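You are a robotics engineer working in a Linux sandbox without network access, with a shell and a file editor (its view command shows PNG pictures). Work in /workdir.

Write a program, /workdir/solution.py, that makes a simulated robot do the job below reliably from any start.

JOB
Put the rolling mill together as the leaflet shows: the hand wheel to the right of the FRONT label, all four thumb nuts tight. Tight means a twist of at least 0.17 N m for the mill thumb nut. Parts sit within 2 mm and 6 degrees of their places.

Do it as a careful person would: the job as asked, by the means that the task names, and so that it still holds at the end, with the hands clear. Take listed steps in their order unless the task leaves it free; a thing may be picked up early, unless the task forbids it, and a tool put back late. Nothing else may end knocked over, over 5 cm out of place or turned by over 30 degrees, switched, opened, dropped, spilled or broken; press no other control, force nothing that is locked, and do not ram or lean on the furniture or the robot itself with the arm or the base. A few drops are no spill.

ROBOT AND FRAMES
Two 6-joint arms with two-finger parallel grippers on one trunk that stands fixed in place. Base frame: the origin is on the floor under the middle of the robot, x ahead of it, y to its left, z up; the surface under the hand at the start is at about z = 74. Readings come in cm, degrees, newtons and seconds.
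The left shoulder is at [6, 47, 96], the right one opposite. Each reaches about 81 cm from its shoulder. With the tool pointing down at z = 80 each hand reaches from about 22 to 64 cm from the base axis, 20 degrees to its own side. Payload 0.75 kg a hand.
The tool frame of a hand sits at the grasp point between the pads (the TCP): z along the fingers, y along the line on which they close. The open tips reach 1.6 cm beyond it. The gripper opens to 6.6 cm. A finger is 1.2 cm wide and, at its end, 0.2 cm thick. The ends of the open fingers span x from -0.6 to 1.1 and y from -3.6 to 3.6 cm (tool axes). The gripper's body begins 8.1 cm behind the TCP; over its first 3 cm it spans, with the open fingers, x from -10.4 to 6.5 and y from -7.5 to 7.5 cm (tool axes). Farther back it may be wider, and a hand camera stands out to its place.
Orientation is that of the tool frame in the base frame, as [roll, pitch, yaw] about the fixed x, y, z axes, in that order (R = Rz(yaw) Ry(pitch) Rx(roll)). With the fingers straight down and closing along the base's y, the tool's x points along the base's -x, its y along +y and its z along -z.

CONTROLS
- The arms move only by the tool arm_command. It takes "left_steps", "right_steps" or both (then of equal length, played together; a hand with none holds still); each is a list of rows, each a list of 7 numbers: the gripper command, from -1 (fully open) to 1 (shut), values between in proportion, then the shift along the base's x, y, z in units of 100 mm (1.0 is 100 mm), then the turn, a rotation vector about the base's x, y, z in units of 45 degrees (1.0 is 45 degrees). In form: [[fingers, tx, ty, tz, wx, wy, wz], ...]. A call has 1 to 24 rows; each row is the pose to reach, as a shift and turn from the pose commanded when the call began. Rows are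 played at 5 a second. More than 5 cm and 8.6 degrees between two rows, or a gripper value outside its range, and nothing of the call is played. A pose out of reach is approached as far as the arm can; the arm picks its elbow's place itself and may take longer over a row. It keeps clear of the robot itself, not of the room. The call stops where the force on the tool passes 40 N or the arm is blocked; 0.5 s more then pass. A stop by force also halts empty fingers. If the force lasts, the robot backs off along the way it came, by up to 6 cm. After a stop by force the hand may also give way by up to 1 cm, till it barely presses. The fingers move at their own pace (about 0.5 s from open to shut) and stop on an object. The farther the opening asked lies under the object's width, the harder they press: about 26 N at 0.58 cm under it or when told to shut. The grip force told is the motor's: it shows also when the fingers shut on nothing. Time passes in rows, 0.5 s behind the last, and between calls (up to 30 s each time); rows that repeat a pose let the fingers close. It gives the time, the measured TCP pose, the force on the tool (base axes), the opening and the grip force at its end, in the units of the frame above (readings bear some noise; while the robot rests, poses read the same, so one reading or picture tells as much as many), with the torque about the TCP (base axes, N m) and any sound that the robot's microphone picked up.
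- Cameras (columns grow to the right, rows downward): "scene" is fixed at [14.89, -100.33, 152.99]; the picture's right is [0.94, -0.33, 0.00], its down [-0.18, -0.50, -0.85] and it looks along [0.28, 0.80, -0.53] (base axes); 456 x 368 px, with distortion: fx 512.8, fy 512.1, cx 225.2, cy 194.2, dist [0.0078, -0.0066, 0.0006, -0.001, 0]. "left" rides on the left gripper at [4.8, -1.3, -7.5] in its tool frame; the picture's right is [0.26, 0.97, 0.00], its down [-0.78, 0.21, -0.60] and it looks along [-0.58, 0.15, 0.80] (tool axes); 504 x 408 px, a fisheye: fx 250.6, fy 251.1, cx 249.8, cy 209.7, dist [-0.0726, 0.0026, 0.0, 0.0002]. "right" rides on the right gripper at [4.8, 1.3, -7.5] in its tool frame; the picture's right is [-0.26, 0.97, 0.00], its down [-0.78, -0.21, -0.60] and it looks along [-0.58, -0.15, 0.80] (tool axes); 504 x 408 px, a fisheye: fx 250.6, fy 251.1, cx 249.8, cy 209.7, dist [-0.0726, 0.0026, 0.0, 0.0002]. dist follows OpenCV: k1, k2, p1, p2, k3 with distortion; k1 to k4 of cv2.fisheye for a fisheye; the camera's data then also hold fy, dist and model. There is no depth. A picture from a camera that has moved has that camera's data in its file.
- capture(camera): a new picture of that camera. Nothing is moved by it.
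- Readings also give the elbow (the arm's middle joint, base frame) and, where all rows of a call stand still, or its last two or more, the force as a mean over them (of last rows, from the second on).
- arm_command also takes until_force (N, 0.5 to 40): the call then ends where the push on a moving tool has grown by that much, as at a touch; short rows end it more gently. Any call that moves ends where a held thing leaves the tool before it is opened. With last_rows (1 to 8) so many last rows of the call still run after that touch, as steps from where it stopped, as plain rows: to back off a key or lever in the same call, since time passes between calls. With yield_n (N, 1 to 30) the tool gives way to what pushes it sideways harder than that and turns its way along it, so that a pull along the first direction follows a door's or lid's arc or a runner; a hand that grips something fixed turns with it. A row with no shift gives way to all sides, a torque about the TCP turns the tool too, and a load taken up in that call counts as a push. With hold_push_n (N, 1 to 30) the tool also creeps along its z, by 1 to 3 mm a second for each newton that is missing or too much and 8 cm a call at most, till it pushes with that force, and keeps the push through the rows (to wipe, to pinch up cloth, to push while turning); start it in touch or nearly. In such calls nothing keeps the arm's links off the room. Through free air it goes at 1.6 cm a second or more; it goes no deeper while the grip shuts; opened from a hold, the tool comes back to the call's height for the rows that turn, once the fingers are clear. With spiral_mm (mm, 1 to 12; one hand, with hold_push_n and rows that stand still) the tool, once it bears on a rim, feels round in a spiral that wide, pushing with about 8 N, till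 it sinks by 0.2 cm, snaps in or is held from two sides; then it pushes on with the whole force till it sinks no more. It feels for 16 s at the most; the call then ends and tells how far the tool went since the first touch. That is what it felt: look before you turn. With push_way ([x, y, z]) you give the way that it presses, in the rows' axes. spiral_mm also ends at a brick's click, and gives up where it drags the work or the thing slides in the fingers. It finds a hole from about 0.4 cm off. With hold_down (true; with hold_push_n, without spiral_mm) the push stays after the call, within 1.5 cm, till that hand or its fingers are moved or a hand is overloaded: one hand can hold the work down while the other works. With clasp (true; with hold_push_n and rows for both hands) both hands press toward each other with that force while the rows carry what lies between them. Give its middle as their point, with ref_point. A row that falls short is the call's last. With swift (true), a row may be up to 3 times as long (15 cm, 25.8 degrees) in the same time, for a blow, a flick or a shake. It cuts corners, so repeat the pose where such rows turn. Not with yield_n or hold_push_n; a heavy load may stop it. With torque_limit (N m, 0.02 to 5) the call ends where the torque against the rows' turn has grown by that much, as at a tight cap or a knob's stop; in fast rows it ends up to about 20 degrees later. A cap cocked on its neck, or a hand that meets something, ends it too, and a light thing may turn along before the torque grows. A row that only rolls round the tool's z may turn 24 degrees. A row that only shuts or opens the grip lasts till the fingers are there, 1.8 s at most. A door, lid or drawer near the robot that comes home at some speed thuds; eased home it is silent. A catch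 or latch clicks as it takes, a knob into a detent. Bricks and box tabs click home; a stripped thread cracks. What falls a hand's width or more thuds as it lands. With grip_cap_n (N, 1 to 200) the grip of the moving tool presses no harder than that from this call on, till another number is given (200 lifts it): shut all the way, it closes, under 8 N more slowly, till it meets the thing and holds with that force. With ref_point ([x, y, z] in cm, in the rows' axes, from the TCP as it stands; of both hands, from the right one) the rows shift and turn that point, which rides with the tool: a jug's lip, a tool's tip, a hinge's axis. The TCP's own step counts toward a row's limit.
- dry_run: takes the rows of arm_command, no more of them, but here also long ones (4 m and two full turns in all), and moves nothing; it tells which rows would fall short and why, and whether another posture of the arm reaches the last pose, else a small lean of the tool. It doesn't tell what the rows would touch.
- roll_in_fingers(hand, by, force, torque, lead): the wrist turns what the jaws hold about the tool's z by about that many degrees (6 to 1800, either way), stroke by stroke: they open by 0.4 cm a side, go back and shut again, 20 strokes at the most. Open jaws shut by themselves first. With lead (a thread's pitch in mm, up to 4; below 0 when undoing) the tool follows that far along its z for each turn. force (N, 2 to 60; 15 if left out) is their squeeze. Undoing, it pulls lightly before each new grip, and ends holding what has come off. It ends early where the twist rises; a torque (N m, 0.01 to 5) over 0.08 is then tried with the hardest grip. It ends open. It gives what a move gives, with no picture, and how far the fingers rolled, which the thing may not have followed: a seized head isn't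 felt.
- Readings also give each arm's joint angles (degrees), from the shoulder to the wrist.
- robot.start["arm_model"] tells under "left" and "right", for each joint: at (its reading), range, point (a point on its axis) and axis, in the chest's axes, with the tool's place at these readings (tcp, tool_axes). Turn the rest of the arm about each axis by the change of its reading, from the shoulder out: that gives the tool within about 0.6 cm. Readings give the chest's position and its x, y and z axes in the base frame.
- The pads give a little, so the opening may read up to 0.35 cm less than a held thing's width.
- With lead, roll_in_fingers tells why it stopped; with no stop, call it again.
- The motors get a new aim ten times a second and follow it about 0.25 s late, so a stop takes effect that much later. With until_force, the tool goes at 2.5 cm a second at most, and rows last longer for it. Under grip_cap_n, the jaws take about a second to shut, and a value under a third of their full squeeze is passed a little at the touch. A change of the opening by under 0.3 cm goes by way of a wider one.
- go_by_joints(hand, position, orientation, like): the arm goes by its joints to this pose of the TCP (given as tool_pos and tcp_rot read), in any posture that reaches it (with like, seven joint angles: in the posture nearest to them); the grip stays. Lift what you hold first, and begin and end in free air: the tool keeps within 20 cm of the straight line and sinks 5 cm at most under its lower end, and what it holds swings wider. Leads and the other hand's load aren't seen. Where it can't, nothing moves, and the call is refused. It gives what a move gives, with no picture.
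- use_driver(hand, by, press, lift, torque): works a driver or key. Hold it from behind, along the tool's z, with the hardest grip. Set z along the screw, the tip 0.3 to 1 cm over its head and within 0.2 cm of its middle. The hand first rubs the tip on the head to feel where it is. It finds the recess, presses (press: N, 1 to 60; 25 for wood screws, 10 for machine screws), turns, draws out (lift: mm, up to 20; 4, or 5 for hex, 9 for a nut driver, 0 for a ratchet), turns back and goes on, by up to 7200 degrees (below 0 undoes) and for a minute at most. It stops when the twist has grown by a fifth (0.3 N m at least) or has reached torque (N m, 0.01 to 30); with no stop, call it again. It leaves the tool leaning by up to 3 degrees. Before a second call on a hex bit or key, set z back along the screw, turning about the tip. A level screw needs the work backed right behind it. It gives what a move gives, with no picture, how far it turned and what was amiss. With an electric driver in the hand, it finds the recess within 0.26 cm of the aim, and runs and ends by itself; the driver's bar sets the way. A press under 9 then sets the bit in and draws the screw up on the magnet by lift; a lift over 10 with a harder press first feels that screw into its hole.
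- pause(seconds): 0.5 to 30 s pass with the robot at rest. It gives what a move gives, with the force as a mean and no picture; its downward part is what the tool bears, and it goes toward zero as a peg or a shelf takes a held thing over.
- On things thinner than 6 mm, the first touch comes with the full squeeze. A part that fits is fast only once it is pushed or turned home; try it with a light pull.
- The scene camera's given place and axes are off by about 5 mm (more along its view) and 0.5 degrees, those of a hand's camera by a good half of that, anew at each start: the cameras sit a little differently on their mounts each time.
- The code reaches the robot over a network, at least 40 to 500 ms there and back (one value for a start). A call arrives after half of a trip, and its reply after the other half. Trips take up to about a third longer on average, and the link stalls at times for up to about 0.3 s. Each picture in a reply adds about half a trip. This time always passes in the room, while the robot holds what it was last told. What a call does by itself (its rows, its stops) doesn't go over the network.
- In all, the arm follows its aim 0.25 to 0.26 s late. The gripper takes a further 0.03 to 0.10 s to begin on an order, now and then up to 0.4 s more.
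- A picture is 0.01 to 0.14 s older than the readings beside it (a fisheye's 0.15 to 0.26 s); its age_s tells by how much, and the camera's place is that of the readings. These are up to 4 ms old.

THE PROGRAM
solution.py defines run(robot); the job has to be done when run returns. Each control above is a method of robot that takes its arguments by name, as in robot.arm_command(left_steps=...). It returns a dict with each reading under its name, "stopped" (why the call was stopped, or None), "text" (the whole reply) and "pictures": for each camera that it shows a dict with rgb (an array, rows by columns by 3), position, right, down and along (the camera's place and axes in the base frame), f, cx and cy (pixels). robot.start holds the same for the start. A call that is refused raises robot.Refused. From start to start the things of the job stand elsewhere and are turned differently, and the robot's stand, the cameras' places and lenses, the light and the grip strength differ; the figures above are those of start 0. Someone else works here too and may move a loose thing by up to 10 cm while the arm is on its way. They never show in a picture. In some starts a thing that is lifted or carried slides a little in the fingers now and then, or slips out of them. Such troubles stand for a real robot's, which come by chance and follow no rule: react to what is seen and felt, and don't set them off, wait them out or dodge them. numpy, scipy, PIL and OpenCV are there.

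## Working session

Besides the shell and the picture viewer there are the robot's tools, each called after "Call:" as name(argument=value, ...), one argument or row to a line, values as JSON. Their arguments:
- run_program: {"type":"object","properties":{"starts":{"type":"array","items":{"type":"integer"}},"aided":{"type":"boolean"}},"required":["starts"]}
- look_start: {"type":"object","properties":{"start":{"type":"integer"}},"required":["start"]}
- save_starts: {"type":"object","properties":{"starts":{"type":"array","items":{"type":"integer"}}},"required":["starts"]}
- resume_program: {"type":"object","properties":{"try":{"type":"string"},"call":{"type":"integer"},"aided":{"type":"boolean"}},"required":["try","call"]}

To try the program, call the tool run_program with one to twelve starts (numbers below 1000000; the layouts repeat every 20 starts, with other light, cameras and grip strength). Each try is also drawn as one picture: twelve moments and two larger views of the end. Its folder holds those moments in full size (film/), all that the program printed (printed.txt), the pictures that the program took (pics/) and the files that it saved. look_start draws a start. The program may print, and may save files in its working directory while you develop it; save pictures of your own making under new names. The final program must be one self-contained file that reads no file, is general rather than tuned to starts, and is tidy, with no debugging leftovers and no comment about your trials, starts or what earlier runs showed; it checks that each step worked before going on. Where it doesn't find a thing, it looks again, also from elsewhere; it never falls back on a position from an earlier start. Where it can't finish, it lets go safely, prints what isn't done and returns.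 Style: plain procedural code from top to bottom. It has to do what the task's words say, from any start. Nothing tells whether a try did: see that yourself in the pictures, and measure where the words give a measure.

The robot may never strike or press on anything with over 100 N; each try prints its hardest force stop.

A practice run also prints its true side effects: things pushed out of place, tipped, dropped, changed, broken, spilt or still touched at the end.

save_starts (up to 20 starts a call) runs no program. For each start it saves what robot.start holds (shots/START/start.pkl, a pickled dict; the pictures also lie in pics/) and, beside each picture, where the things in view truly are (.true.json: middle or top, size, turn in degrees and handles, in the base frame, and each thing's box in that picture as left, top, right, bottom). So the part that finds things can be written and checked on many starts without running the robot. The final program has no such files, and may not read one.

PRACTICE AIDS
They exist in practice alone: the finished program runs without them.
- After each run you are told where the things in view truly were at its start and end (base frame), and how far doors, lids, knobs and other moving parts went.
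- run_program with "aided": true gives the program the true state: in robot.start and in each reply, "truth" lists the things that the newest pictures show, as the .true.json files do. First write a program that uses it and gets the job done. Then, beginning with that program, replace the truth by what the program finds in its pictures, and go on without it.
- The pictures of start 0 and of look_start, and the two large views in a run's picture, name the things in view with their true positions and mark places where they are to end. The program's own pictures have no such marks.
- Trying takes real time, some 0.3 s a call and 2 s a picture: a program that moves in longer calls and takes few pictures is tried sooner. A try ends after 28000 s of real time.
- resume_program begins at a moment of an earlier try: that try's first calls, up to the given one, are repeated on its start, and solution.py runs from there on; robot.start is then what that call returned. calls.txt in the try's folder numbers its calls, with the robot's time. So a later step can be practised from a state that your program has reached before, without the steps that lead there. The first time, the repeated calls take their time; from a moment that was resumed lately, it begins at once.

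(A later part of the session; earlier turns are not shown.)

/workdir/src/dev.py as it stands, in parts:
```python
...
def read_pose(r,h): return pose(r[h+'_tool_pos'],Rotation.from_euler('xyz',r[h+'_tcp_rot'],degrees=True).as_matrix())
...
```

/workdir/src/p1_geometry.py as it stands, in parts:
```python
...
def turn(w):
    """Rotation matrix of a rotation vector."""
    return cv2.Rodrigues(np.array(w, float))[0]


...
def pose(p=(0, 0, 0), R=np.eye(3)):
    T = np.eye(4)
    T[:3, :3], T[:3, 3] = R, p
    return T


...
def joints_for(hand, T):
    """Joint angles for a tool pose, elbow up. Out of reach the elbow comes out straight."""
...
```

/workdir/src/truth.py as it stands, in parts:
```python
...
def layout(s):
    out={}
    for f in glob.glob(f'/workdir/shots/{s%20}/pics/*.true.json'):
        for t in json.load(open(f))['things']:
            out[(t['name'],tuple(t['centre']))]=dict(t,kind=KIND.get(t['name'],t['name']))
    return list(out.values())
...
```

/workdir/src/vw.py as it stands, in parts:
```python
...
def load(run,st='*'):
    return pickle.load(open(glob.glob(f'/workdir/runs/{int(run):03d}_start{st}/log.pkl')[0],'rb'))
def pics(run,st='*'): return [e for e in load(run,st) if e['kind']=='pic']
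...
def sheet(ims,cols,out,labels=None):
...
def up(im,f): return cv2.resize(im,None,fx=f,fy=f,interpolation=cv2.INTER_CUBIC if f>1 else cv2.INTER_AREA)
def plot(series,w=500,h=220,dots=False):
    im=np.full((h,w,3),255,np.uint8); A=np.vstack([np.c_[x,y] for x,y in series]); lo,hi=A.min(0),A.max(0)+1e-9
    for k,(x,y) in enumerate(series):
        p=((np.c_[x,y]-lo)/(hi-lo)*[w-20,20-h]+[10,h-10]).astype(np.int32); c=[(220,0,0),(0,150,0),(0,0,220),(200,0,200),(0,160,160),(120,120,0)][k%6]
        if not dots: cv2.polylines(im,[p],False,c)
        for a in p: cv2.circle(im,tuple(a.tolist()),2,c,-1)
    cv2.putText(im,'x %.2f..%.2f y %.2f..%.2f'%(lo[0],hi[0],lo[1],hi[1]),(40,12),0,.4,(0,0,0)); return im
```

```bash
cd /workdir && cat src/p5_motion.py src/x1.py src/live.py src/show.py src/truth.py src/dev.py src/vw.py; cat solution.py
```

```text
# ---------------------------------------------------------------- moving the arms
# Joint angles are those of the motors. Poses are true ones, with each arm's own errors taken out.

FRICTION = np.array([0.25, 0.65, 0.4, 0.08, 0.0, 0.2]) * DEG
TIPS = np.array([0.37, 0.0, 1.4])
state = {}
arms = {}
parts = []


def read_pose(hand):
    reading = state['reading']
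    return pose(reading[hand + '_tool_pos'], Rotation.from_euler('xyz', reading[hand + '_tcp_rot'], True).as_matrix())


def joints(hand):
    return joints_for(hand, read_pose(hand))


def tool_at(hand, q):
    return pose(arms[hand]['error'][6:]) @ forward(hand, q + arms[hand]['error'][:6])


def joints_at(hand, T):
    return joints_for(hand, pose(-arms[hand]['error'][6:]) @ T) - arms[hand]['error'][:6]


def tool(hand):
    return tool_at(hand, joints(hand))


def gap_of(hand):
    return state['reading'][hand + '_finger_gap']


def within_limits(q):
    return np.all((q > JOINT_LOW) & (q < JOINT_HIGH), -1)


def hanging(hand, position, lean=0.0, spin=0.0):
    """A tool pose that points down, leaning away from the shoulder and spun about itself by so many degrees."""
    outward = turn(Z * heading(position - SHOULDER[hand]))
    return pose(position, outward @ turn(Y * (180 - lean) * DEG) @ turn(Z * spin * DEG))


def play(hand, aims, **options):
    """Sends joint aims, one a row. Tells whether all were played."""
    arm = arms[hand]
    for first in range(0, len(aims), 24):
        start, batch = forward(hand, arm['aim']), aims[first:first + 24]
        rows = [[1 - arm['gap'] / 3.3, *(T - start)[:3, 3] / 10, *turn_of(T[:3, :3] @ start[:3, :3].T) / (45 * DEG)]
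                for T in (forward(hand, q) for q in batch)]
        state['reading'] = state['robot'].arm_command(**{hand + '_steps': np.array(rows).tolist()}, **options)
        arm['aim'] = batch[-1]
        if state['reading']['stopped']:
            lose_aim(hand)
            return False
    return True


def lose_aim(hand):
    """Notes that the robot has changed the commanded pose by itself."""
    arms[hand].update(aim=joints(hand), sure=False)


def regain_aim(hand):
    """In free air, commands a known pose again."""
    arm = arms[hand]
    if not arm['sure']:
        aim = np.clip(joints(hand) - arm['sag'], JOINT_LOW, JOINT_HIGH)
        T = forward(hand, aim)
        try:
            state['reading'] = state['robot'].go_by_joints(
                hand=hand, position=T[:3, 3].tolist(), like=np.insert(aim / DEG, 2, 0).tolist(),
                orientation=Rotation.from_matrix(T[:3, :3]).as_euler('xyz', True).tolist())
        except state['robot'].Refused:
            return
        arm.update(aim=aim, sure=not state['reading']['stopped'])


def rows_between(hand, a, b, pace=4.0):
    """Joint aims from a to b that move the tool by at most pace a row."""
    count = 1
    while True:
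        aims = np.linspace(a, b, count + 1)
        poses = [forward(hand, q) for q in aims]
        steps = np.array([step_of(inv(S) @ T) for S, T in zip(poses, poses[1:])])
        excess = max(length(steps[:, :3]).max() / pace, length(steps[:, 3:]).max() / (8.2 * DEG))
        if excess <= 1:
            return list(aims[1:])
        count = int(count * excess) + 1


def follow(hand, path, pace=4.0, free=True):
    """Moves through joint angles, aiming past each joint's sag and friction. In free air the sag is learnt."""
    arm = arms[hand]
    before = last = joints(hand)
    aims = [arm['aim']]
    for q in path:
        moving = abs(q - last) > 0.02 * DEG
        arm['way'] = np.where(moving, np.sign(q - last), arm['way'])
        aims += rows_between(hand, aims[-1], np.where(moving, q - arm['sag'] + FRICTION * arm['way'], aims[-1]), pace)
        last = q
    while abs(aims[-1] - aims[-2])[:5].max() > 1.2 * DEG:
        aims.insert(-1, 0.4 * aims[-2] + 0.6 * aims[-1])
    done = play(hand, aims[1:])
    if done and free:
        after = joints(hand)
        lag = after - arm['aim']
        sliding = (after - before) * arm['way'] > 0.15 * DEG
        arm['sag'] = np.where(sliding, lag + FRICTION * arm['way'], np.clip(arm['sag'], lag - FRICTION, lag + FRICTION))
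    return done


def line_of(hand, start, end, spacing=2.0):
    """Joint angles along the straight way between two tool poses."""
    step = step_of(inv(start) @ end)
    count = int(max(length(step[:3]) / spacing, length(step[3:]) / (8 * DEG))) + 1
    return [joints_at(hand, stepped(start, step * k / count)) for k in range(1, count + 1)]


def slide(hand, T, pace=2.5, free=True):
    return follow(hand, line_of(hand, tool(hand), T), pace, free)


def settle(hand, T, point, tolerance, tries=12):
    """Brings a point that rides with the tool to its place at T. The wrist sticks least and does the last bit."""
    def miss(q):
        S = tool_at(hand, q)
        return np.r_[(apply(T, point) - apply(S, point)) / [tolerance, tolerance, 0.15],
                     turn_of(T[:3, :3] @ S[:3, :3].T) / (1.2 * DEG)]

    for _ in range(tries):
        q = joints(hand)
        if length(miss(q)) < 1.2:
            return _ + 1
        wrist = least_squares(lambda w: miss(np.r_[q[:3], w]) * [3, 3, 1, 1, 1, 1], q[3:])
        follow(hand, [np.r_[q[:3], wrist.x] if length(wrist.fun) < 0.9 else joints_at(hand, T)])
    return 0


def set_gap(hand, gap, **options):
    arms[hand]['gap'] = gap
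    return play(hand, [arms[hand]['aim']] * 2, **options)


def wrist_rates(hand, q, point):
    """The steps of the joints that shift a point on the tool along x and y and turn it about z, by the wrist alone."""
    _, wrist, axes, T = links(hand, q)
    rates = np.c_[np.cross(axes[3:], apply(T, point) - wrist)[:, :2], axes[3:, 2]]
    return np.vstack([np.zeros((3, 3)), np.linalg.inv(rates.T)])
from truth import layout,KIND
def look(hand):
    picture = state['robot'].capture(camera=hand)['pictures'][hand]
    view=make_view(picture,arms[hand]['eye'],gap_of(hand)); view.update(hand=hand,q=joints(hand)); LOG[-1].update(eye=arms[hand]['eye'],error=arms[hand]['error'].copy()); return view
def camera_of(view): return tool_at(view['hand'],view['q'])@arms[view['hand']]['eye']
def locate(view,kind,T,slack,spread=0,others=(),reaches=None):
    C=camera_of(view); G=inv(C)@T
    screens=[f for k,P in others for f in faces_in(inv(C)@P,SHAPES[k]['faces'])]
    r=fit(view,SHAPES[kind],G,slack,screens,reaches or ((12,7,4,3,2) if spread>1.1 and kind=='frame' else (6,4,3,2)),match(view,SHAPES[kind],G,2*spread,screens)[1] if spread else G)
    DRAW.append((view,dict(r)))
    r['seen']=r['pose']; r['pose']=C@r['pose']; return r
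DRAW=[]
def calibrate(views,mill):
    obs=[]; x=np.r_[np.zeros(18),mill[:3,3],0]; sd=np.r_[np.array([1,.5,.5,2,2,2])*DEG,.7,.7,.5]
    def res(x):
        arms['left']['error'],arms['right']['error']=x[:9],x[9:18]; M=pose(x[18:21],turn(Z*x[21]))
        return np.concatenate([W@step_of(inv(camera_of(v)@S)@M) for v,S,W in obs]+[x[:9]/sd,x[9:18]/sd,[(x[20]-74.8)/.01]])
    for v in views:
        r=locate(v,'frame',mill,slack_of(1.5,4),1.2)
        if r['score']>.35 and r['count']>40:
            obs.append((v,r['seen'],np.linalg.inv(np.linalg.cholesky(r['slack']+slack_of(.06,.12)))))
            o=least_squares(res,x,loss='soft_l1',f_scale=2,x_scale=np.r_[sd,sd,1,1,1,.02]); x=o.x; res(x); mill=pose(x[18:21],turn(Z*x[21]))
    note('cal',len(obs),len(views),np.std(o.fun),x[:6]/DEG,x[6:9],x[18:])
    return mill
def setup(robot,hands=('left',)):
    begin(robot)
    F=np.array([t['centre'] for t in layout(START) if t['kind']=='roller'][0])-[8.7,21,3.1]; views=[]; state['F']=F
    for h in SIDE: follow(h,[park(h)])
    for h in hands:
        shots=[]
        for g in (1.3,3.3,6.6):
            set_gap(h,g); shots.append((state['robot'].capture(camera=h)['pictures'][h],gap_of(h)))
        arms[h]['eye']=calibrate_eye(h,shots)
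        out=unit((F-SHOULDER[h])*[1,1,0]); side=np.cross(Z,out)
        for a,b,z,lean,spin in ((-16,0,21,10,0),(-6,10,21,10,-60),(-2,0,23,20,-140),(-6,-10,21,5,60),(-8,0,22,-10,0)):
            q=joints_at(h,hanging(h,F+a*out+b*side+z*Z,lean,-spin))
            if within_limits(q): follow(h,[q]); views.append(look(h))
        if h!=hands[-1]: follow(h,[park(h)])
    state['mill']=calibrate(views,pose(F)); DRAW.clear()
def park(h): return joints_at(h,hanging(h,np.array([34,-SIDE[h]*40,100.]),-5))
def checkpoint(name):
    pickle.dump((arms,{k:v for k,v in state.items() if k not in('robot',)},parts),open(f'/workdir/ck/{START}_{name}.pkl','wb')); note('CHECKPOINT',name)
def restore(robot,name):
    a,s,p=pickle.load(open(f'/workdir/ck/{START}_{name}.pkl','rb')); arms.update(a); state.update(s); parts[:]=p; state.update(robot=Rec(robot))
def raised(T,dz): return pose(dz*Z)@T
def travel(h,T,z=95):
    A=tool(h); q=line_of(h,A,raised(A,max(0,z-A[2,3])),4); B=raised(T,max(0,z-T[2,3]))
    follow(h,q+[joints_at(h,B)]+line_of(h,B,T,4))
def grasp_at(z,spin=0,lean=0,y=0): return pose((0,y,z),turn(Z*spin)@turn(Y*(np.pi-lean)))@pose(-TIPS)
def best_spin(h,P,z,spins,y=0): return min((grasp_at(z,s,0,y) for s in spins),key=lambda G:abs(joints_at(h,P@G)[5]))
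def true_of(kind,p):
    t=min((t for t in state['truth'] if KIND.get(t['name'])==kind),key=lambda t:length(t['centre']-p),default=None)
    return t and (t['centre'],t['yaw'],t['tilt'])
def brief(T): return np.r_[T[:3,3],turn_of(T[:3,:3])/DEG]
def pick(h,t,z,spins,width,y=0,gap=None,dx=0):
    k=t['kind']; P=pose(np.array(t['centre'])+(k=='wheel')*.9*Y,turn(Z*(t['yaw']+(0 if k in('gear','handle') else 90))*DEG))
    G=best_spin(h,P,z,spins,y)@pose(dx*X); P=pose((state['mill'][:3,3]-state.get('F',(49,18,74.8)))*[.6,.6,0])@P; arms[h]['gap']=6.6
    travel(h,raised(P@G,6)); r=locate(look(h),k,P,slack_of((.7,.7,.15),(1+t['tilt']*(k not in ('wheel','roller')),)*2+(5,)),.9); P=r['pose']
    note(k,'found',round(r['score'],2),brief(P),t['centre'],t['tilt'])
    arms[h]['gap']=gap or width+1.6; slide(h,raised(P@G,.3)); n=settle(h,P@G,TIPS,.1); T=tool(h)
    set_gap(h,0); note('grip',n,gap_of(h),state['reading'][h+'_finger_force'],brief(inv(T)@tool(h)))
    held=inv(tool(h))@P; slide(h,raised(P@G,5)); r=locate(look(h),k,tool(h)@held,slack_of(.15,3),.25)
    note('held',round(r['score'],2),gap_of(h),brief(inv(tool(h)@held)@r['pose']),brief(r['pose']),true_of(k,r['pose'][:3,3]))
    arms[h]['held']=(k,inv(tool(h))@r['pose'])
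def sight(h,placed):
    k,H=arms[h]['held']; v=look(h); M=state['mill']; others=[(a,M@b) for a,b in placed]
    r=locate(v,k,tool(h)@H,slack_of(.07,2),others=others+[('frame',M)]); arms[h]['held']=(k,inv(tool(h))@r['pose'])
    m=locate(v,'frame',M,slack_of(.3,.4),others=others+[(k,r['pose'])]); state['mill']=m['pose']
    note('sight %.2f %.2f'%(r['score'],m['score']),'rel',brief(inv(m['pose'])@r['pose']),true_of(k,r['pose'][:3,3]))
def status(h,tag,seat):
    note(tag,brief(inv(state['mill']@seat)@tool(h)@arms[h]['held'][1]),'F',state['reading'][h+'_force'],state['reading'][h+'_wrist_torque'],gap_of(h),state['reading']['clock'])
def hover(h,seat,rise,half,placed):
    goal=lambda dz:raised(state['mill']@seat,dz)@inv(arms[h]['held'][1])
    travel(h,goal(rise+1.5)); sight(h,placed)
    slide(h,goal(rise+.5)); n=settle(h,goal(rise+.35),apply(arms[h]['held'][1],-half*Z),.04); status(h,'settled %d'%n,seat); sight(h,placed)
    n=settle(h,goal(rise+.3),apply(arms[h]['held'][1],-half*Z),.03); status(h,'settled %d'%n,seat)
    return goal
def sink(h,T,point,free=False):
    q=joints(h); g=joints_at(h,T)
    if abs(g[0]-q[0])<.25*DEG: g[0]=q[0]
    def miss(w):
        S=tool_at(h,np.r_[g[:3],w]); return np.r_[(apply(T,point)-apply(S,point))[:2]/.02,turn_of(T[:3,:3]@S[:3,:3].T)/DEG]
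    return follow(h,[np.r_[g[:3],least_squares(miss,g[3:]).x]],free=free)
def finish():
    save(); pickle.dump([(dict(rgb=v['rgb'],lens=v['lens']),r) for v,r in DRAW],open('draw.pkl','wb'))

def feel(h,point,radius,turns=3,twist=1.5):
    J=wrist_rates(h,joints(h),point); a=np.linspace(0,turns*2*np.pi,24)[1:]; r=radius*(.25+.75*a/a[-1])
    play(h,list(arms[h]['aim']+np.c_[r*np.cos(a),r*np.sin(a),twist*DEG*np.sin(1.4*a)]@J.T)+[arms[h]['aim']])
def depth(h,seat): return (inv(state['mill']@seat)@tool(h)@arms[h]['held'][1])[2,3]
# development loader: runs the parts in one namespace and records everything
import os,sys,pickle,time,traceback
sys.path.insert(0,'/workdir/src')
os.environ['OMP_NUM_THREADS']=os.environ['OPENBLAS_NUM_THREADS']='1'
for f in open('/workdir/src/order.txt').read().split(): exec(compile(open(f'/workdir/src/{f}.py').read(),f'/workdir/src/{f}.py','exec'))
cv2.setNumThreads(1)
np.set_printoptions(precision=2,suppress=True,linewidth=200)
LOG=[]; OUT=open('out.txt','w'); START=int(os.getcwd().split('start')[-1].split('_')[0]); T0=time.time()
def note(*a): print('[%d %.0fs]'%(len(LOG),time.time()-T0),*a,file=OUT,flush=True)
class Rec:
    def __init__(s,robot): s.r=robot; s.start=robot.start; s.Refused=robot.Refused
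    def __getattr__(s,name):
        def f(**k):
            r=getattr(s.r,name)(**k)
            if name=='capture':
                LOG.append(dict(kind='pic',h=k['camera'],pic=r['pictures'][k['camera']],r=state['reading'],truth=r.get('truth'),tag=state.get('tag',''))); state['truth']=r.get('truth')
            else:
                LOG.append(dict(kind='move',name=name,k=k,r=r,tag=state.get('tag','')))
                extra=[l for l in r['text'].split('\n') if not l.startswith(('clock','left_','right_','chest','stops so far','stopped','left joints allow','right joints allow'))]
                if r['stopped'] or extra: note('   !!',name,(r['stopped'] or '')[:110],extra)
            return r
        return f
def save(): pickle.dump(LOG,open('log.pkl','wb'))
def begin(robot):
    state.update(robot=Rec(robot),reading=robot.start)
    for hand in SIDE:
        arms[hand]={'error':np.zeros(9),'sag':np.array([0,.5,.5,0,0,0])*DEG,'way':np.zeros(6),'gap':6.6,'held':None}
        lose_aim(hand); regain_aim(hand)
from dev import *
D=pickle.load(open(glob.glob(f'/workdir/runs/{int(sys.argv[1]):03d}_start{sys.argv[2]}*/draw.pkl')[0],'rb')); G=[]
for v,r in D:
    if G and G[-1][0]['rgb'] is v['rgb']: G[-1][1].append(r)
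    else: G.append((v,[r]))
ix=eval('np.arange(len(G))['+sys.argv[3]+']'); size=int(sys.argv[4]) if len(sys.argv)>4 else 400
sheet([draw(*G[i],crop=15,size=size) for i in ix],min(len(ix),1600//size),'a.png',ix); print(len(G))
import json,glob,numpy as np
KIND={'bronze bearing block':'bronze','hand wheel roller':'wheel','double bearing block':'double','plain roller':'roller','blue bearing cap':'cap','mill yoke':'yoke','adjusting gear':'gear','gap handle':'handle','mill thumb nut':'nut','mill frame':'frame'}
def layout(s):
    out={}
    for f in glob.glob(f'/workdir/shots/{s%20}/pics/*.true.json'):
        for t in json.load(open(f))['things']:
            out[(t['name'],tuple(t['centre']))]=dict(t,kind=KIND.get(t['name'],t['name']))
    return list(out.values())
if __name__=='__main__':
    import cv2
    im=np.full((700,1300,3),255,np.uint8)
    col=dict(bronze=(0,80,200),double=(0,200,230),cap=(200,60,0),yoke=(0,140,0),gear=(60,60,60),handle=(0,0,255),nut=(200,0,200),wheel=(150,150,255),roller=(180,180,180))
    px=lambda p:(int(700-p[1]*10),int(850-p[0]*10))
    for s in range(20):
        L=layout(s)
        if len(L)!=16: print(s,len(L),[t['kind'] for t in L])
        for t in L:
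            cv2.circle(im,px(t['centre']),6,col.get(t['kind'],(0,0,0)),-1 if t['tilt']<4 or t['kind'] in('wheel','roller') else 2); cv2.putText(im,str(s),tuple(np.add(px(t['centre']),(6,4)).tolist()),0,.33,(0,0,0))
    for y in (47,-47):
        for r in (58.5,66,72): cv2.circle(im,px((6,y)),int(r*10),(0,0,0),1)
    for x in range(20,90,10): cv2.putText(im,str(x),px((x,68)),0,.5,(0,0,0))
    for y in range(-50,70,10): cv2.putText(im,str(y),px((16,y)),0,.5,(0,0,0))
    cv2.rectangle(im,px((54-6.25,3-7.5)),px((54+6.25,10.5)),(0,140,0))
    cv2.imwrite('/workdir/v/a.png',im)
    for k in col: print(k,[(s,t['tilt']) for s in range(20) for t in layout(s) if t['kind']==k and t['tilt']>3 and k not in('wheel','roller')])
from vw import *
for f in ('p1_geometry','p2_shapes','p2b_dev','p3a_dev','p3_fit','p4_eye'): exec(open(f'/workdir/src/{f}.py').read())
def read_pose(r,h): return pose(r[h+'_tool_pos'],Rotation.from_euler('xyz',r[h+'_tcp_rot'],degrees=True).as_matrix())
def read_q(r,h): return np.radians(np.delete(r[h+'_joint angles'],2))
def draw(view,fits,f=2,crop=None,size=None):
    if crop is not None:
        P=np.vstack([r['edges']['pixels'] for r in fits if 'edges' in r]+[np.zeros((0,2))])
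        if len(P)==0: P=np.array([[0,0],[504,408.]])
        c=(P.min(0)+P.max(0))/2; rad=int(np.ptp(P,axis=0).max()/2+crop); o=(c-rad).astype(int); f=size/(2*rad)
        im=cv2.resize(cv2.getRectSubPix(view['rgb'],(2*rad,2*rad),tuple((o+rad-.5).tolist())),(size,size),interpolation=cv2.INTER_CUBIC)
    else: im=up(view['rgb'],f); o=np.zeros(2)
    im=(255*(im/255.)**.75).astype(np.uint8)
    for r in fits:
        if 'edges' not in r: continue
        for p,w in zip(project(view['lens'],apply(r['pose'],r['edges']['points'])),r['pull']):
            cv2.circle(im,tuple((((p-o+.5)*f-.5)*8).astype(int).tolist()),8,(0,255,255) if w>.3 else (255,0,255),-1,cv2.LINE_AA,3)
    return im[::-1,::-1]
def refine(obs,maker,free,iters=4,slack=None):
    """obs: list of [view,T]; fits dims"""
    import inspect
    par={k:v.default for k,v in inspect.signature(maker).parameters.items()}
    for it in range(iters):
        form=maker(**par); forms=[]
        for k in free:
            for eps in (1e-4,-1e-4):
                e=maker(**{**par,k:par[k]+eps})['edges']
                if e.shape==form['edges'].shape: break
            forms.append((e-form['edges'])/eps)
        H=np.eye(len(free))*30; g=np.zeros(len(free)); sc=[]
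        for o in obs:
            r=fit(o[0],form,o[1],slack_of(1,10),o[2] if len(o)>2 else (),reaches=(4,3) if it<2 else (2,2)); o[1]=r['pose']; sc.append(r['score'])
            if 'edges' not in r: continue
            e=r['edges']; px,J=edge_rates(o[0]['lens'],o[1],e['points'],e['normals'])
            miss=r['miss']-((px-e['pixels'])*e['normals']).sum(1); w=r['pull']*e['weight']
            D=np.array([((d[e['index'],:3]+d[e['index'],12:13]*e['out'])*J[:,:3]).sum(1) for d in forms]).T
            D=D-J@np.linalg.solve(J.T@(J*w[:,None])+1e-3*np.eye(6),J.T@(D*w[:,None]))
            H+=D.T@(D*w[:,None]); g+=D.T@(w*miss)
        d=np.linalg.solve(H,g)*1.3
        for k,x in zip(free,d): par[k]+=x
    print(round(np.mean(sc),3),' '.join('%s=%.3f(%.3f)'%(k,par[k],s) for k,s in zip(free,np.sqrt(np.diag(np.linalg.inv(H))))))
    return par
import cv2,pickle,numpy as np,sys,glob
def load(run,st='*'):
    return pickle.load(open(glob.glob(f'/workdir/runs/{int(run):03d}_start{st}/log.pkl')[0],'rb'))
def pics(run,st='*'): return [e for e in load(run,st) if e['kind']=='pic']
np.set_printoptions(precision=2,suppress=True,linewidth=200)
def sheet(ims,cols,out,labels=None):
    ims=[np.ascontiguousarray(i).copy() for i in ims]
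    H=max(i.shape[0] for i in ims); W=max(i.shape[1] for i in ims)
    rows=-(-len(ims)//cols); S=np.zeros((rows*H,cols*W,3),np.uint8)
    for k,i in enumerate(ims):
        cv2.putText(i,str(labels[k] if labels is not None else k),(3,14),0,0.45,(0,0,0),3)
        cv2.putText(i,str(labels[k] if labels is not None else k),(3,14),0,0.45,(0,255,255),1)
        S[k//cols*H:k//cols*H+i.shape[0],k%cols*W:k%cols*W+i.shape[1]]=i
    cv2.imwrite('/workdir/v/'+out,S[:,:,::-1])
def up(im,f): return cv2.resize(im,None,fx=f,fy=f,interpolation=cv2.INTER_CUBIC if f>1 else cv2.INTER_AREA)
def plot(series,w=500,h=220,dots=False):
    im=np.full((h,w,3),255,np.uint8); A=np.vstack([np.c_[x,y] for x,y in series]); lo,hi=A.min(0),A.max(0)+1e-9
    for k,(x,y) in enumerate(series):
        p=((np.c_[x,y]-lo)/(hi-lo)*[w-20,20-h]+[10,h-10]).astype(np.int32); c=[(220,0,0),(0,150,0),(0,0,220),(200,0,200),(0,160,160),(120,120,0)][k%6]
        if not dots: cv2.polylines(im,[p],False,c)
        for a in p: cv2.circle(im,tuple(a.tolist()),2,c,-1)
    cv2.putText(im,'x %.2f..%.2f y %.2f..%.2f'%(lo[0],hi[0],lo[1],hi[1]),(40,12),0,.4,(0,0,0)); return im
exec(open('/workdir/src/live.py').read())
def run(robot):
  try:
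    setup(robot); checkpoint('cal'); h='left'; L=layout(START); placed=[]
    if START==19:
      for k,c,y,z,half,gz in (('double',42.3,-4.2,4.85,1.55,-.3),):
        pick(h,[t for t in L if t['centre'][0]==c][0],gz,(0,np.pi),2.5)
        seat=min((pose((0,y,z),turn(Z*s)) for s in (0,np.pi)),key=lambda S:abs(joints_at(h,raised(state['mill']@S,8)@inv(arms[h]['held'][1]))[5]))
        rise=10.5+half-z
        for o in ((0,0),(.15,0),(0,.15),(-.15,0),(0,-.15),(.15,.15),(-.15,.15)):
          goal=hover(h,pose((*o,0))@seat,rise,half,placed); pt=apply(arms[h]['held'][1],-half*Z); out=[]
          for d in (0,-.3,-.55): sink(h,goal(rise+d),pt); out+=[depth(h,seat)-rise,state['reading'][h+'_force'][2]]
          for rad in (.2,.35):
            if depth(h,seat)<rise-.45: break
            feel(h,pt,rad); out+=[depth(h,seat)-rise,state['reading'][h+'_force'][2]]
          sink(h,goal(rise-.9),pt); out+=[depth(h,seat)-rise,state['reading'][h+'_force'][2]]
          note('TRY',o,np.array(out)); sight(h,placed)
    else:
      for t,stud in zip([t for t in L if t['kind']=='nut'][:1],STUDS[::-1] if START==39 else STUDS[1:]):
        pick(h,t,.05,np.arange(12)*30*DEG,2.4,dx=.12)
        seat=min((pose((*stud,11.2),turn(Z*s)) for s in np.arange(36)*10*DEG),key=lambda S:abs(joints_at(h,raised(state['mill']@S,3)@inv(arms[h]['held'][1]))[5]))
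        rise=2.2; goal=hover(h,seat,rise,.7,placed); pt=apply(arms[h]['held'][1],-.7*Z)
        for d in (0,-.3,-.6): sink(h,goal(rise+d),pt); status(h,'sink %.1f'%(rise+d),seat)
        feel(h,pt,.2); status(h,'felt',seat); sight(h,placed); checkpoint('nut')
        A=arms[h]; s=SIDE[h]; H=A['held'][1]; z=rise-.75
        def at(q6,z):
            T=pose(apply(state['mill']@seat,z*Z),turn(Y*np.pi))@pose(-H[2,3]*Z); q=joints_at(h,T); q[5]=q6
            off=-tool_at(h,q)[:3,0]*H[0,3]
            return q+wrist_rates(h,q,H[:3,3])@[off[0],off[1],0]-A['sag']+FRICTION*A['way']*[1,1,1,0,0,0]
        for n in range(20):
            q6=A['aim'][5]; m=int(abs(s*165*DEG-q6)/(23*DEG))+1; A['gap']=0
            play(h,[at(q6,z)],grip_cap_n=12)
            ok=play(h,[at(a,z-.15*k/m) for k,a in enumerate(np.linspace(q6,s*165*DEG,m+1))][1:],swift=True,torque_limit=.25)
            status(h,'stroke %d %d'%(n,joints(h)[5]/DEG),seat); z=depth(h,seat); look(h); note(true_of('nut',(state['mill']@seat)[:3,3]))
            if not ok: break
            A['gap']=3.4; play(h,[at(A['aim'][5],z)])
            play(h,[at(a,z) for a in np.linspace(s*165*DEG,-s*165*DEG,16)][1:],swift=True)
        set_gap(h,4); slide(h,raised(tool(h),6),free=False); regain_aim(h)
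  finally: finish()
```

View /workdir/start0/pics/000_scene.png

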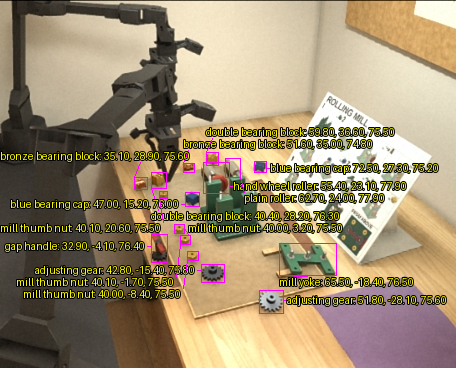

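```bash
cd /workdir/src && python truth.py && python -c "
from truth import *
for t in layout(19): print({k:v for k,v in t.items() if k not in ('box','name')})
"; ls /workdir/v /workdir/ck /workdir/runs/011_start22
```

```text
bronze [(2, 22), (4, 24), (9, 25), (10, 15), (11, 35), (12, 14), (12, 16), (14, 25), (15, 14)]
double [(1, 14), (1, 90), (3, 19), (4, 23), (5, 24), (5, 13), (6, 19), (6, 23), (8, 15), (9, 15), (10, 19), (10, 90), (13, 22), (13, 15), (14, 21), (16, 19), (17, 16), (18, 90)]
cap [(1, 19), (3, 26), (4, 22), (5, 20), (11, 21), (12, 19), (15, 17), (16, 20), (17, 25), (18, 14)]
yoke [(0, 11), (2, 9), (3, 12), (4, 7), (5, 9), (7, 9), (10, 9), (11, 8), (12, 10), (15, 11), (16, 11), (19, 13)]
gear [(0, 13), (2, 11), (3, 12), (4, 16), (4, 9), (6, 10), (6, 17), (10, 11), (10, 12), (11, 10), (12, 10), (13, 12), (13, 11), (14, 16), (16, 13), (17, 10), (19, 13)]
handle [(1, 18), (13, 13)]
nut []
wheel []
roller []
{'centre': [58.4, 25.3, 75.6], 'size': [2.5, 3.4, 1.6], 'yaw': 24.0, 'tilt': 0, 'foot_top_z': [74.8, 76.4], 'kind': 'bronze'}
{'centre': [29.4, 52.8, 74.8], 'size': [2.5, 3.4, 1.6], 'yaw': 13.0, 'tilt': 0, 'foot_top_z': [74.0, 75.6], 'kind': 'bronze'}
{'centre': [50.4, 38.1, 77.9], 'size': [13.4, 5.6, 5.6], 'yaw': -90.0, 'tilt': 11, 'foot_top_z': [74.6, 81.2], 'kind': 'wheel'}
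{'centre': [42.3, 41.9, 76.3], 'size': [2.5, 3.4, 3.1], 'yaw': 130.0, 'tilt': 0, 'foot_top_z': [74.8, 77.9], 'kind': 'double'}
{'centre': [65.7, 29.8, 75.5], 'size': [2.5, 3.4, 3.1], 'yaw': 163.0, 'tilt': 0, 'foot_top_z': [74.0, 77.1], 'kind': 'double'}
{'centre': [57.7, 39.0, 77.9], 'size': [11.6, 3.0, 3.0], 'yaw': -90.0, 'tilt': 11, 'foot_top_z': [76.1, 79.6], 'kind': 'roller'}
{'centre': [64.7, 36.8, 75.2], 'size': [2.5, 3.4, 2.4], 'yaw': -41.0, 'tilt': 0, 'foot_top_z': [74.0, 76.4], 'kind': 'cap'}
{'centre': [36.7, 39.9, 76.0], 'size': [2.5, 3.4, 2.4], 'yaw': -44.0, 'tilt': 0, 'foot_top_z': [74.8, 77.2], 'kind': 'cap'}
{'centre': [58.0, -5.0, 77.1], 'size': [10.8, 10.8, 2.7], 'yaw': 37.0, 'tilt': 13, 'foot_top_z': [74.1, 80.0], 'kind': 'yoke'}
{'centre': [30.7, -13.2, 75.6], 'size': [5.3, 5.3, 2.0], 'yaw': 50.0, 'tilt': 13, 'foot_top_z': [73.8, 77.3], 'kind': 'gear'}
{'centre': [41.8, -3.1, 75.8], 'size': [5.3, 5.3, 2.0], 'yaw': 76.0, 'tilt': 0, 'foot_top_z': [74.8, 76.8], 'kind': 'gear'}
{'centre': [41.8, -15.6, 76.4], 'size': [6.8, 4.1, 4.8], 'yaw': -175.0, 'tilt': 0, 'foot_top_z': [74.0, 78.8], 'kind': 'handle'}
{'centre': [35.0, 24.0, 75.5], 'size': [2.4, 2.3, 1.4], 'yaw': -90.0, 'tilt': 0, 'foot_top_z': [74.8, 76.2], 'kind': 'nut'}
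{'centre': [36.2, 19.9, 75.5], 'size': [2.4, 2.3, 1.4], 'yaw': 67.0, 'tilt': 0, 'foot_top_z': [74.8, 76.2], 'kind': 'nut'}
{'centre': [34.2, 11.8, 75.5], 'size': [2.4, 2.3, 1.4], 'yaw': -70.0, 'tilt': 0, 'foot_top_z': [74.8, 76.2], 'kind': 'nut'}
{'centre': [36.2, 3.0, 75.5], 'size': [2.4, 2.3, 1.4], 'yaw': 131.0, 'tilt': 0, 'foot_top_z': [74.8, 76.2], 'kind': 'nut'}
/workdir/ck:
19_cal.pkl
39_cal.pkl
39_nut.pkl
59_cal.pkl

/workdir/runs/011_start22:
calls.txt
film
film.png
log.pkl
out.txt
pics
printed.txt
solution.py

/workdir/v:
a.png
b.png
s0_left.png
s0_right.png
s0_scene.png
s1_left.png
s1_right.png
s1_scene.png
```

View /workdir/v/a.png

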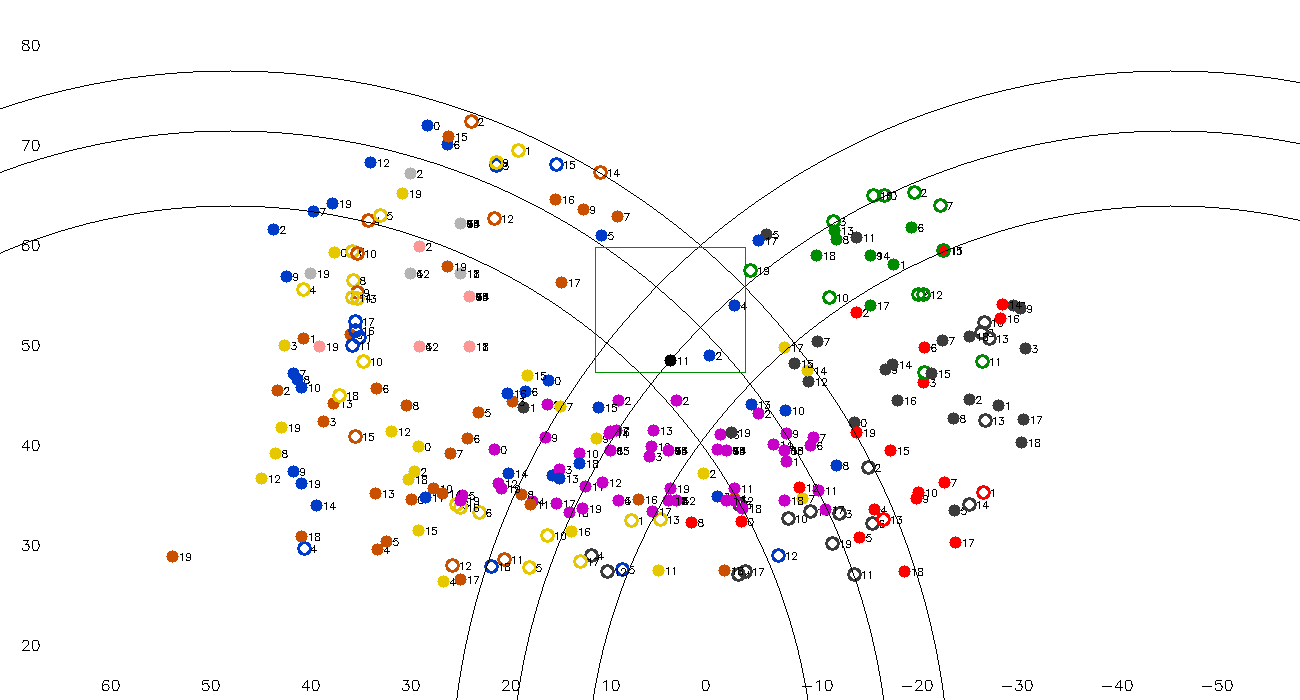

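```bash
cd /workdir/src && cat t7.py; cat > t8.py <<'E'
from dev import *
def track(run,st,h):
    L=load(run,st); C=None; rows=[]; q0=None
    for e in L:
        if e['kind']!='move': continue
        r=e['r']; q=joints_for(h,read_pose(r,h)); k=e['k']
        if e['name']=='go_by_joints' and k['hand']==h: C=pose(k['position'],Rotation.from_euler('xyz',k['orientation'],True).as_matrix())
        elif h+'_steps' in k and C is not None:
            s=np.array(k[h+'_steps'][-1]); C=pose(C[:3,3]+10*s[1:4],turn(s[4:]*45*DEG)@C[:3,:3])
            if r['stopped']: C=None
            else: rows.append(np.r_[q,q-q0,q-joints_for(h,C)]/DEG)
        q0=q
    return np.array(rows)
ims=[]
for run,st,h in ((13,19,'left'),(11,22,'left'),(11,22,'right')):
    D=track(run,st,h); print(len(D))
    for j in range(6):
        x=np.sign(D[:,6+j])*np.log10(1+abs(D[:,6+j])*10)
        ims.append(plot([(x,D[:,12+j])],260,200,True))
sheet(ims,6,'a.png')
E
python t8.py
```

```text
from dev import *
def track(L,h):
    C=None
    for i,e in enumerate(L):
        if e['kind']!='move': continue
        k=e['k']
        if e['name']=='go_by_joints' and k['hand']==h: C=pose(k['position'],Rotation.from_euler('xyz',k['orientation'],True).as_matrix()); n=0
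        elif h+'_steps' in k:
            r=np.array(k[h+'_steps'][-1]); C=pose(C[:3,3]+r[1:4]*10,turn(r[4:]*45*DEG)@C[:3,:3]); n=len(k[h+'_steps'])
        else: continue
        yield i,n,joints_for(h,C)/DEG,joints_for(h,read_pose(e['r'],h))/DEG,e['r']
if __name__=='__main__':
    T=list(track(load(13,19),'left'))
    for (_,_,c0,q0,_),(i,n,c,q,r) in zip(T,T[1:]):
        if 47<=i<=59 or 78<=i<=90: print(i,n,'dc',(c-c0)[:5],'dq',(q-q0)[:5],'lag',(q-c)[:5],(read_q(r,'left')/DEG-q)[1:3].round(1))
148
14
14
```

View /workdir/v/a.png

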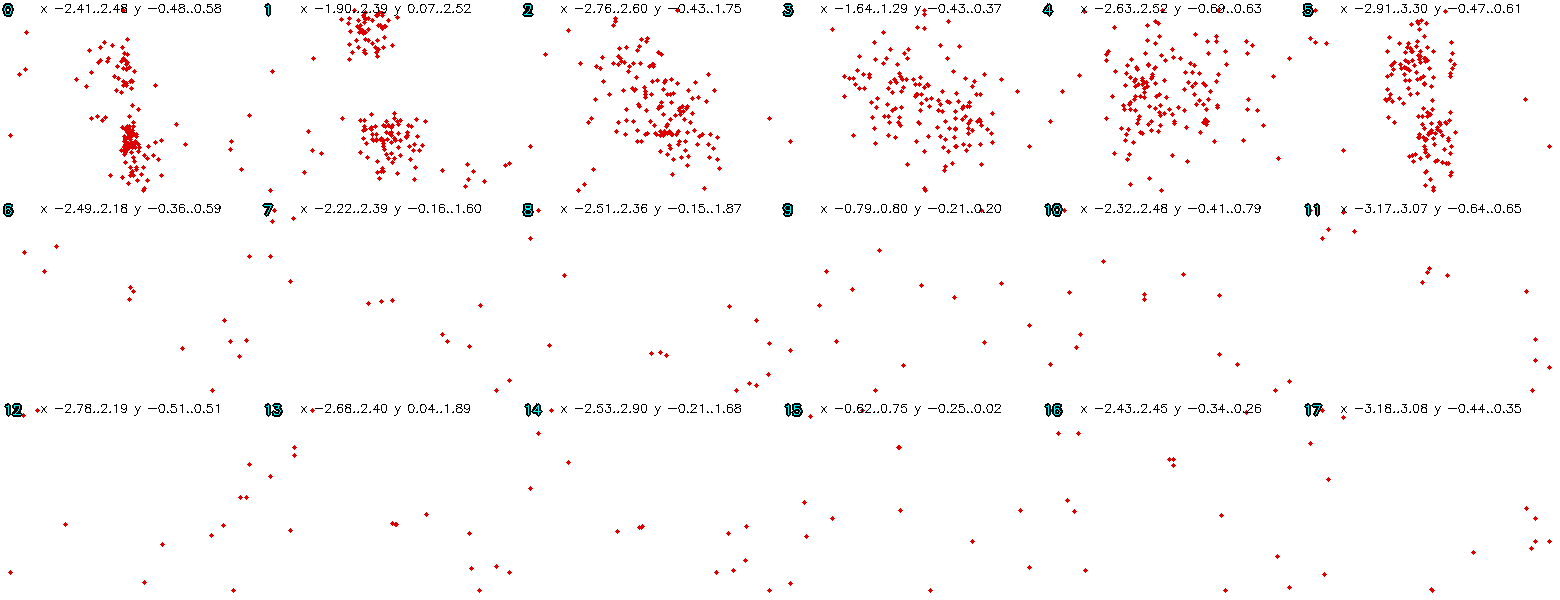

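```bash
cd /workdir/src && cat > t8.py <<'E'
from t7 import *
T=list(track(load(13,19),'left')); D=[]
for (_,_,c0,q0,_),(i,n,c,q,r) in zip(T,T[1:]):
    if abs(c-c0)[:3].max()<.02 and abs(c-c0).max()>.02:
        print(i,n,'dc',(c-c0)[3:],'dq',(q-q0),'lag',(q-c)[3:], r['left_tcp_rot'])
print(r['text'])
E
python t8.py | tail -48
```

```text
92 1 dc [ 0.23 -0.08  0.71] dq [ 0.01 -0.02  0.09  0.25 -0.24  0.06] lag [-0.18  0.07 -0.41] [178.9, 1.7, 176.5]
107 1 dc [ 0.35 -0.03  0.13] dq [-0.    0.04 -0.1   0.39 -0.08  0.32] lag [-0.01 -0.15 -0.07] [179.0, 1.5, 176.8]
108 1 dc [-0.35  0.15 -0.59] dq [ 0.03  0.02 -0.   -0.19  0.23 -0.14] lag [ 0.15 -0.06  0.38] [178.7, 1.4, 176.6]
109 1 dc [-0.07 -0.09 -0.  ] dq [-0.03 -0.02  0.   -0.28 -0.03 -0.08] lag [-0.06 -0.01  0.3 ] [178.5, 1.6, 176.5]
110 1 dc [ 0.45 -0.05  0.34] dq [ 0.01 -0.01 -0.    0.39 -0.13  0.03] lag [-0.12 -0.09 -0.  ] [178.9, 1.5, 176.6]
111 1 dc [-0.28  0.09  0.  ] dq [-0.02  0.02 -0.02  0.06  0.08 -0.03] lag [ 0.21 -0.11 -0.03] [178.9, 1.4, 176.6]
112 1 dc [-0.14  0.03 -0.  ] dq [0. 0. 0. 0. 0. 0.] lag [ 0.35 -0.14 -0.03] [178.9, 1.4, 176.6]
116 1 dc [ 0.09 -0.21 -0.42] dq [-0.01 -0.12  0.3   0.01 -0.69 -0.1 ] lag [-0.19 -0.05  0.38] [178.9, 2.0, 176.5]
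117 1 dc [ 0.11  0.16 -0.04] dq [ 0.01 -0.04  0.05  0.14  0.01 -0.12] lag [-0.16 -0.2   0.29] [179.0, 1.9, 176.4]
118 1 dc [-0.17  0.11  0.41] dq [ 0.01  0.04 -0.18 -0.02  0.28  0.01] lag [-0.01 -0.03 -0.1 ] [178.9, 1.8, 176.4]
130 1 dc [ 0.16 -0.13  0.79] dq [-0.02  0.   -0.    0.1  -0.18  0.46] lag [-0.26  0.16 -0.37] [179.0, 2.5, 176.5]
141 1 dc [ 0.47 -0.36  0.  ] dq [ 0.01 -0.06  0.17  0.22 -0.14 -0.03] lag [-0.25  0.54  0.33] [178.7, 2.0, 176.5]
142 1 dc [ 0.05 -0.4   0.42] dq [ 0.05  0.09 -0.09  0.26 -0.68  0.  ] lag [-0.04  0.26 -0.08] [179.3, 2.4, 176.5]
143 1 dc [-0.49  0.34  0.11] dq [-0.01 -0.06  0.12 -0.37 -0.05  0.07] lag [ 0.08 -0.13 -0.12] [179.0, 2.6, 176.5]
144 1 dc [0.21 0.27 0.03] dq [-0.01  0.01  0.5   0.09 -0.21 -0.02] lag [-0.04 -0.61 -0.16] [178.9, 2.3, 176.5]
149 1 dc [-0.44 -0.15  0.6 ] dq [-0.01 -0.11  0.04  0.   -0.79  0.09] lag [ 0.29 -0.24 -0.46] [179.3, 2.7, 176.5]
150 1 dc [-0.25  0.64  0.08] dq [-0.02 -0.1   0.14 -0.52  0.82  0.38] lag [ 0.02 -0.07 -0.16] [178.4, 2.3, 176.8]
151 1 dc [ 0.47 -0.3  -0.72] dq [ 0.04  0.14 -0.31  0.29  0.21 -0.03] lag [-0.16  0.45  0.53] [178.6, 2.1, 176.8]
152 1 dc [-0.23 -0.2  -0.23] dq [ 0.01 -0.07  0.07 -0.03 -0.24 -0.48] lag [0.04 0.41 0.28] [178.7, 2.3, 176.3]
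163 1 dc [ 0.57 -0.13 -0.1 ] dq [ 0.03  0.11  0.17  0.26 -0.1  -0.11] lag [-0.23  0.53  0.25] [178.8, 2.2, 176.3]
164 1 dc [ 0.06 -0.29  0.44] dq [ 0.06 -0.02  0.18  0.24 -0.69  0.02] lag [-0.06  0.13 -0.18] [179.3, 2.5, 176.3]
166 1 dc [ 0.53 -0.   -0.5 ] dq [ 0.06 -0.06  0.14  0.4  -0.72 -0.01] lag [-0.31 -0.1   0.36] [179.3, 2.9, 176.4]
167 1 dc [-0.35  0.58  0.  ] dq [-0.03  0.03 -0.13  0.17  0.84 -0.29] lag [0.21 0.16 0.08] [179.0, 2.2, 176.2]
168 1 dc [-0.28 -0.1   0.64] dq [ 0.04  0.   -0.03 -0.21 -0.43  0.09] lag [ 0.27 -0.18 -0.47] [179.1, 2.7, 176.2]
169 1 dc [-0.17  0.37  0.21] dq [-0.01 -0.06  0.09 -0.37  0.36  0.47] lag [ 0.07 -0.19 -0.21] [178.6, 2.6, 176.6]
170 1 dc [ 0.37 -0.07 -0.67] dq [-0.   -0.02  0.01  0.14  0.03 -0.03] lag [-0.16 -0.09  0.42] [178.7, 2.5, 176.6]
173 1 dc [-0.29 -0.36  0.19] dq [ 0.01 -0.03  0.05 -0.17 -0.76  0.26] lag [ 0.02 -0.06 -0.23] [179.2, 3.0, 176.4]
174 1 dc [ 0.    0.35 -0.45] dq [-0.03 -0.02  0.03  0.01  0.35 -0.03] lag [ 0.03 -0.06  0.19] [179.0, 2.7, 176.4]
clock: 220.6
left_tool_pos: [49.38, 13.48, 87.32]
left_tcp_rot: [179.3, 2.9, 176.6]
left_force: [-1.2, 0.3, 1.0]
left_wrist_torque: [-0.07, -0.12, 0.13]
left_finger_gap: 2.42
left_finger_force: 25.9
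left_joint angles: [38.5, 43.1, 0.0, 59.5, -2.3, 75.4, 35.6]
left_elbow: [25.48, 31.49, 113.8]
right_tool_pos: [33.92, -40.15, 100.15]
right_tcp_rot: [-179.7, -4.8, -166.2]
right_force: [0.2, 0.0, 0.0]
right_wrist_torque: [-0.01, -0.03, 0.03]
right_finger_gap: 6.6
right_finger_force: 0.0
right_joint angles: [14.0, -9.1, 0.0, 111.7, -0.3, 82.3, 0.3]
right_elbow: [7.1, -46.7, 126.61]
left joints allow a turn about the tool's z of: [210.0, -140.0]
chest position: [0.01, 0.01, 96.0]
chest axes: [[1.0, 0.0, -0.0001], [0.0, 1.0, 0.0001], [0.0001, -0.0001, 1.0]]
```

```bash
cd /workdir && cat runs/011_start22/solution.py; cd src; python -c "
from vw import *
P=pics(11,22); print(len(P))
P=[p for p in P if p['r'][p['h']+'_finger_gap']>6]
print(len(P))
sheet([up(p['pic']['rgb'][::-1,::-1],.62) for p in P],5,'a.png')"
```

```text
exec(open('/workdir/src/live.py').read())
SURVEY=[((34,42,96),-5,0),((50,42,96),0,-50),((58,27,97),15,-70),((46,27,95),-8,-20),((48,13,96),10,30),((52,9,95),25,-120),((40,8,95),0,0),((32,14,95),-10,40),((33,28,95),-12,-30)]
def run(robot):
    begin(robot)
    park={h:joints_at(h,hanging(h,np.array([34,-SIDE[h]*45,100.]),-5)) for h in SIDE}
    for h in SIDE: follow(h,[park[h]])
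    for h in SIDE:
        state['tag']='finger'
        for g in (1.3,3.3,5.0):
            set_gap(h,g); state['robot'].capture(camera=h)
        arms[h]['gap']=6.6; state['tag']='survey'
        for p,lean,spin in SURVEY:
            q=joints_at(h,hanging(h,np.array(p)*[1,-SIDE[h],1.],lean,spin*SIDE[h]))
            if not within_limits(q): note('limits',q/DEG); continue
            follow(h,[q],rest=2); state['robot'].capture(camera=h); note(h,(joints(h)-q)/DEG,arms[h]['sag']/DEG,(q/DEG).round())
        follow(h,[park[h]])
    save()
24
18
```

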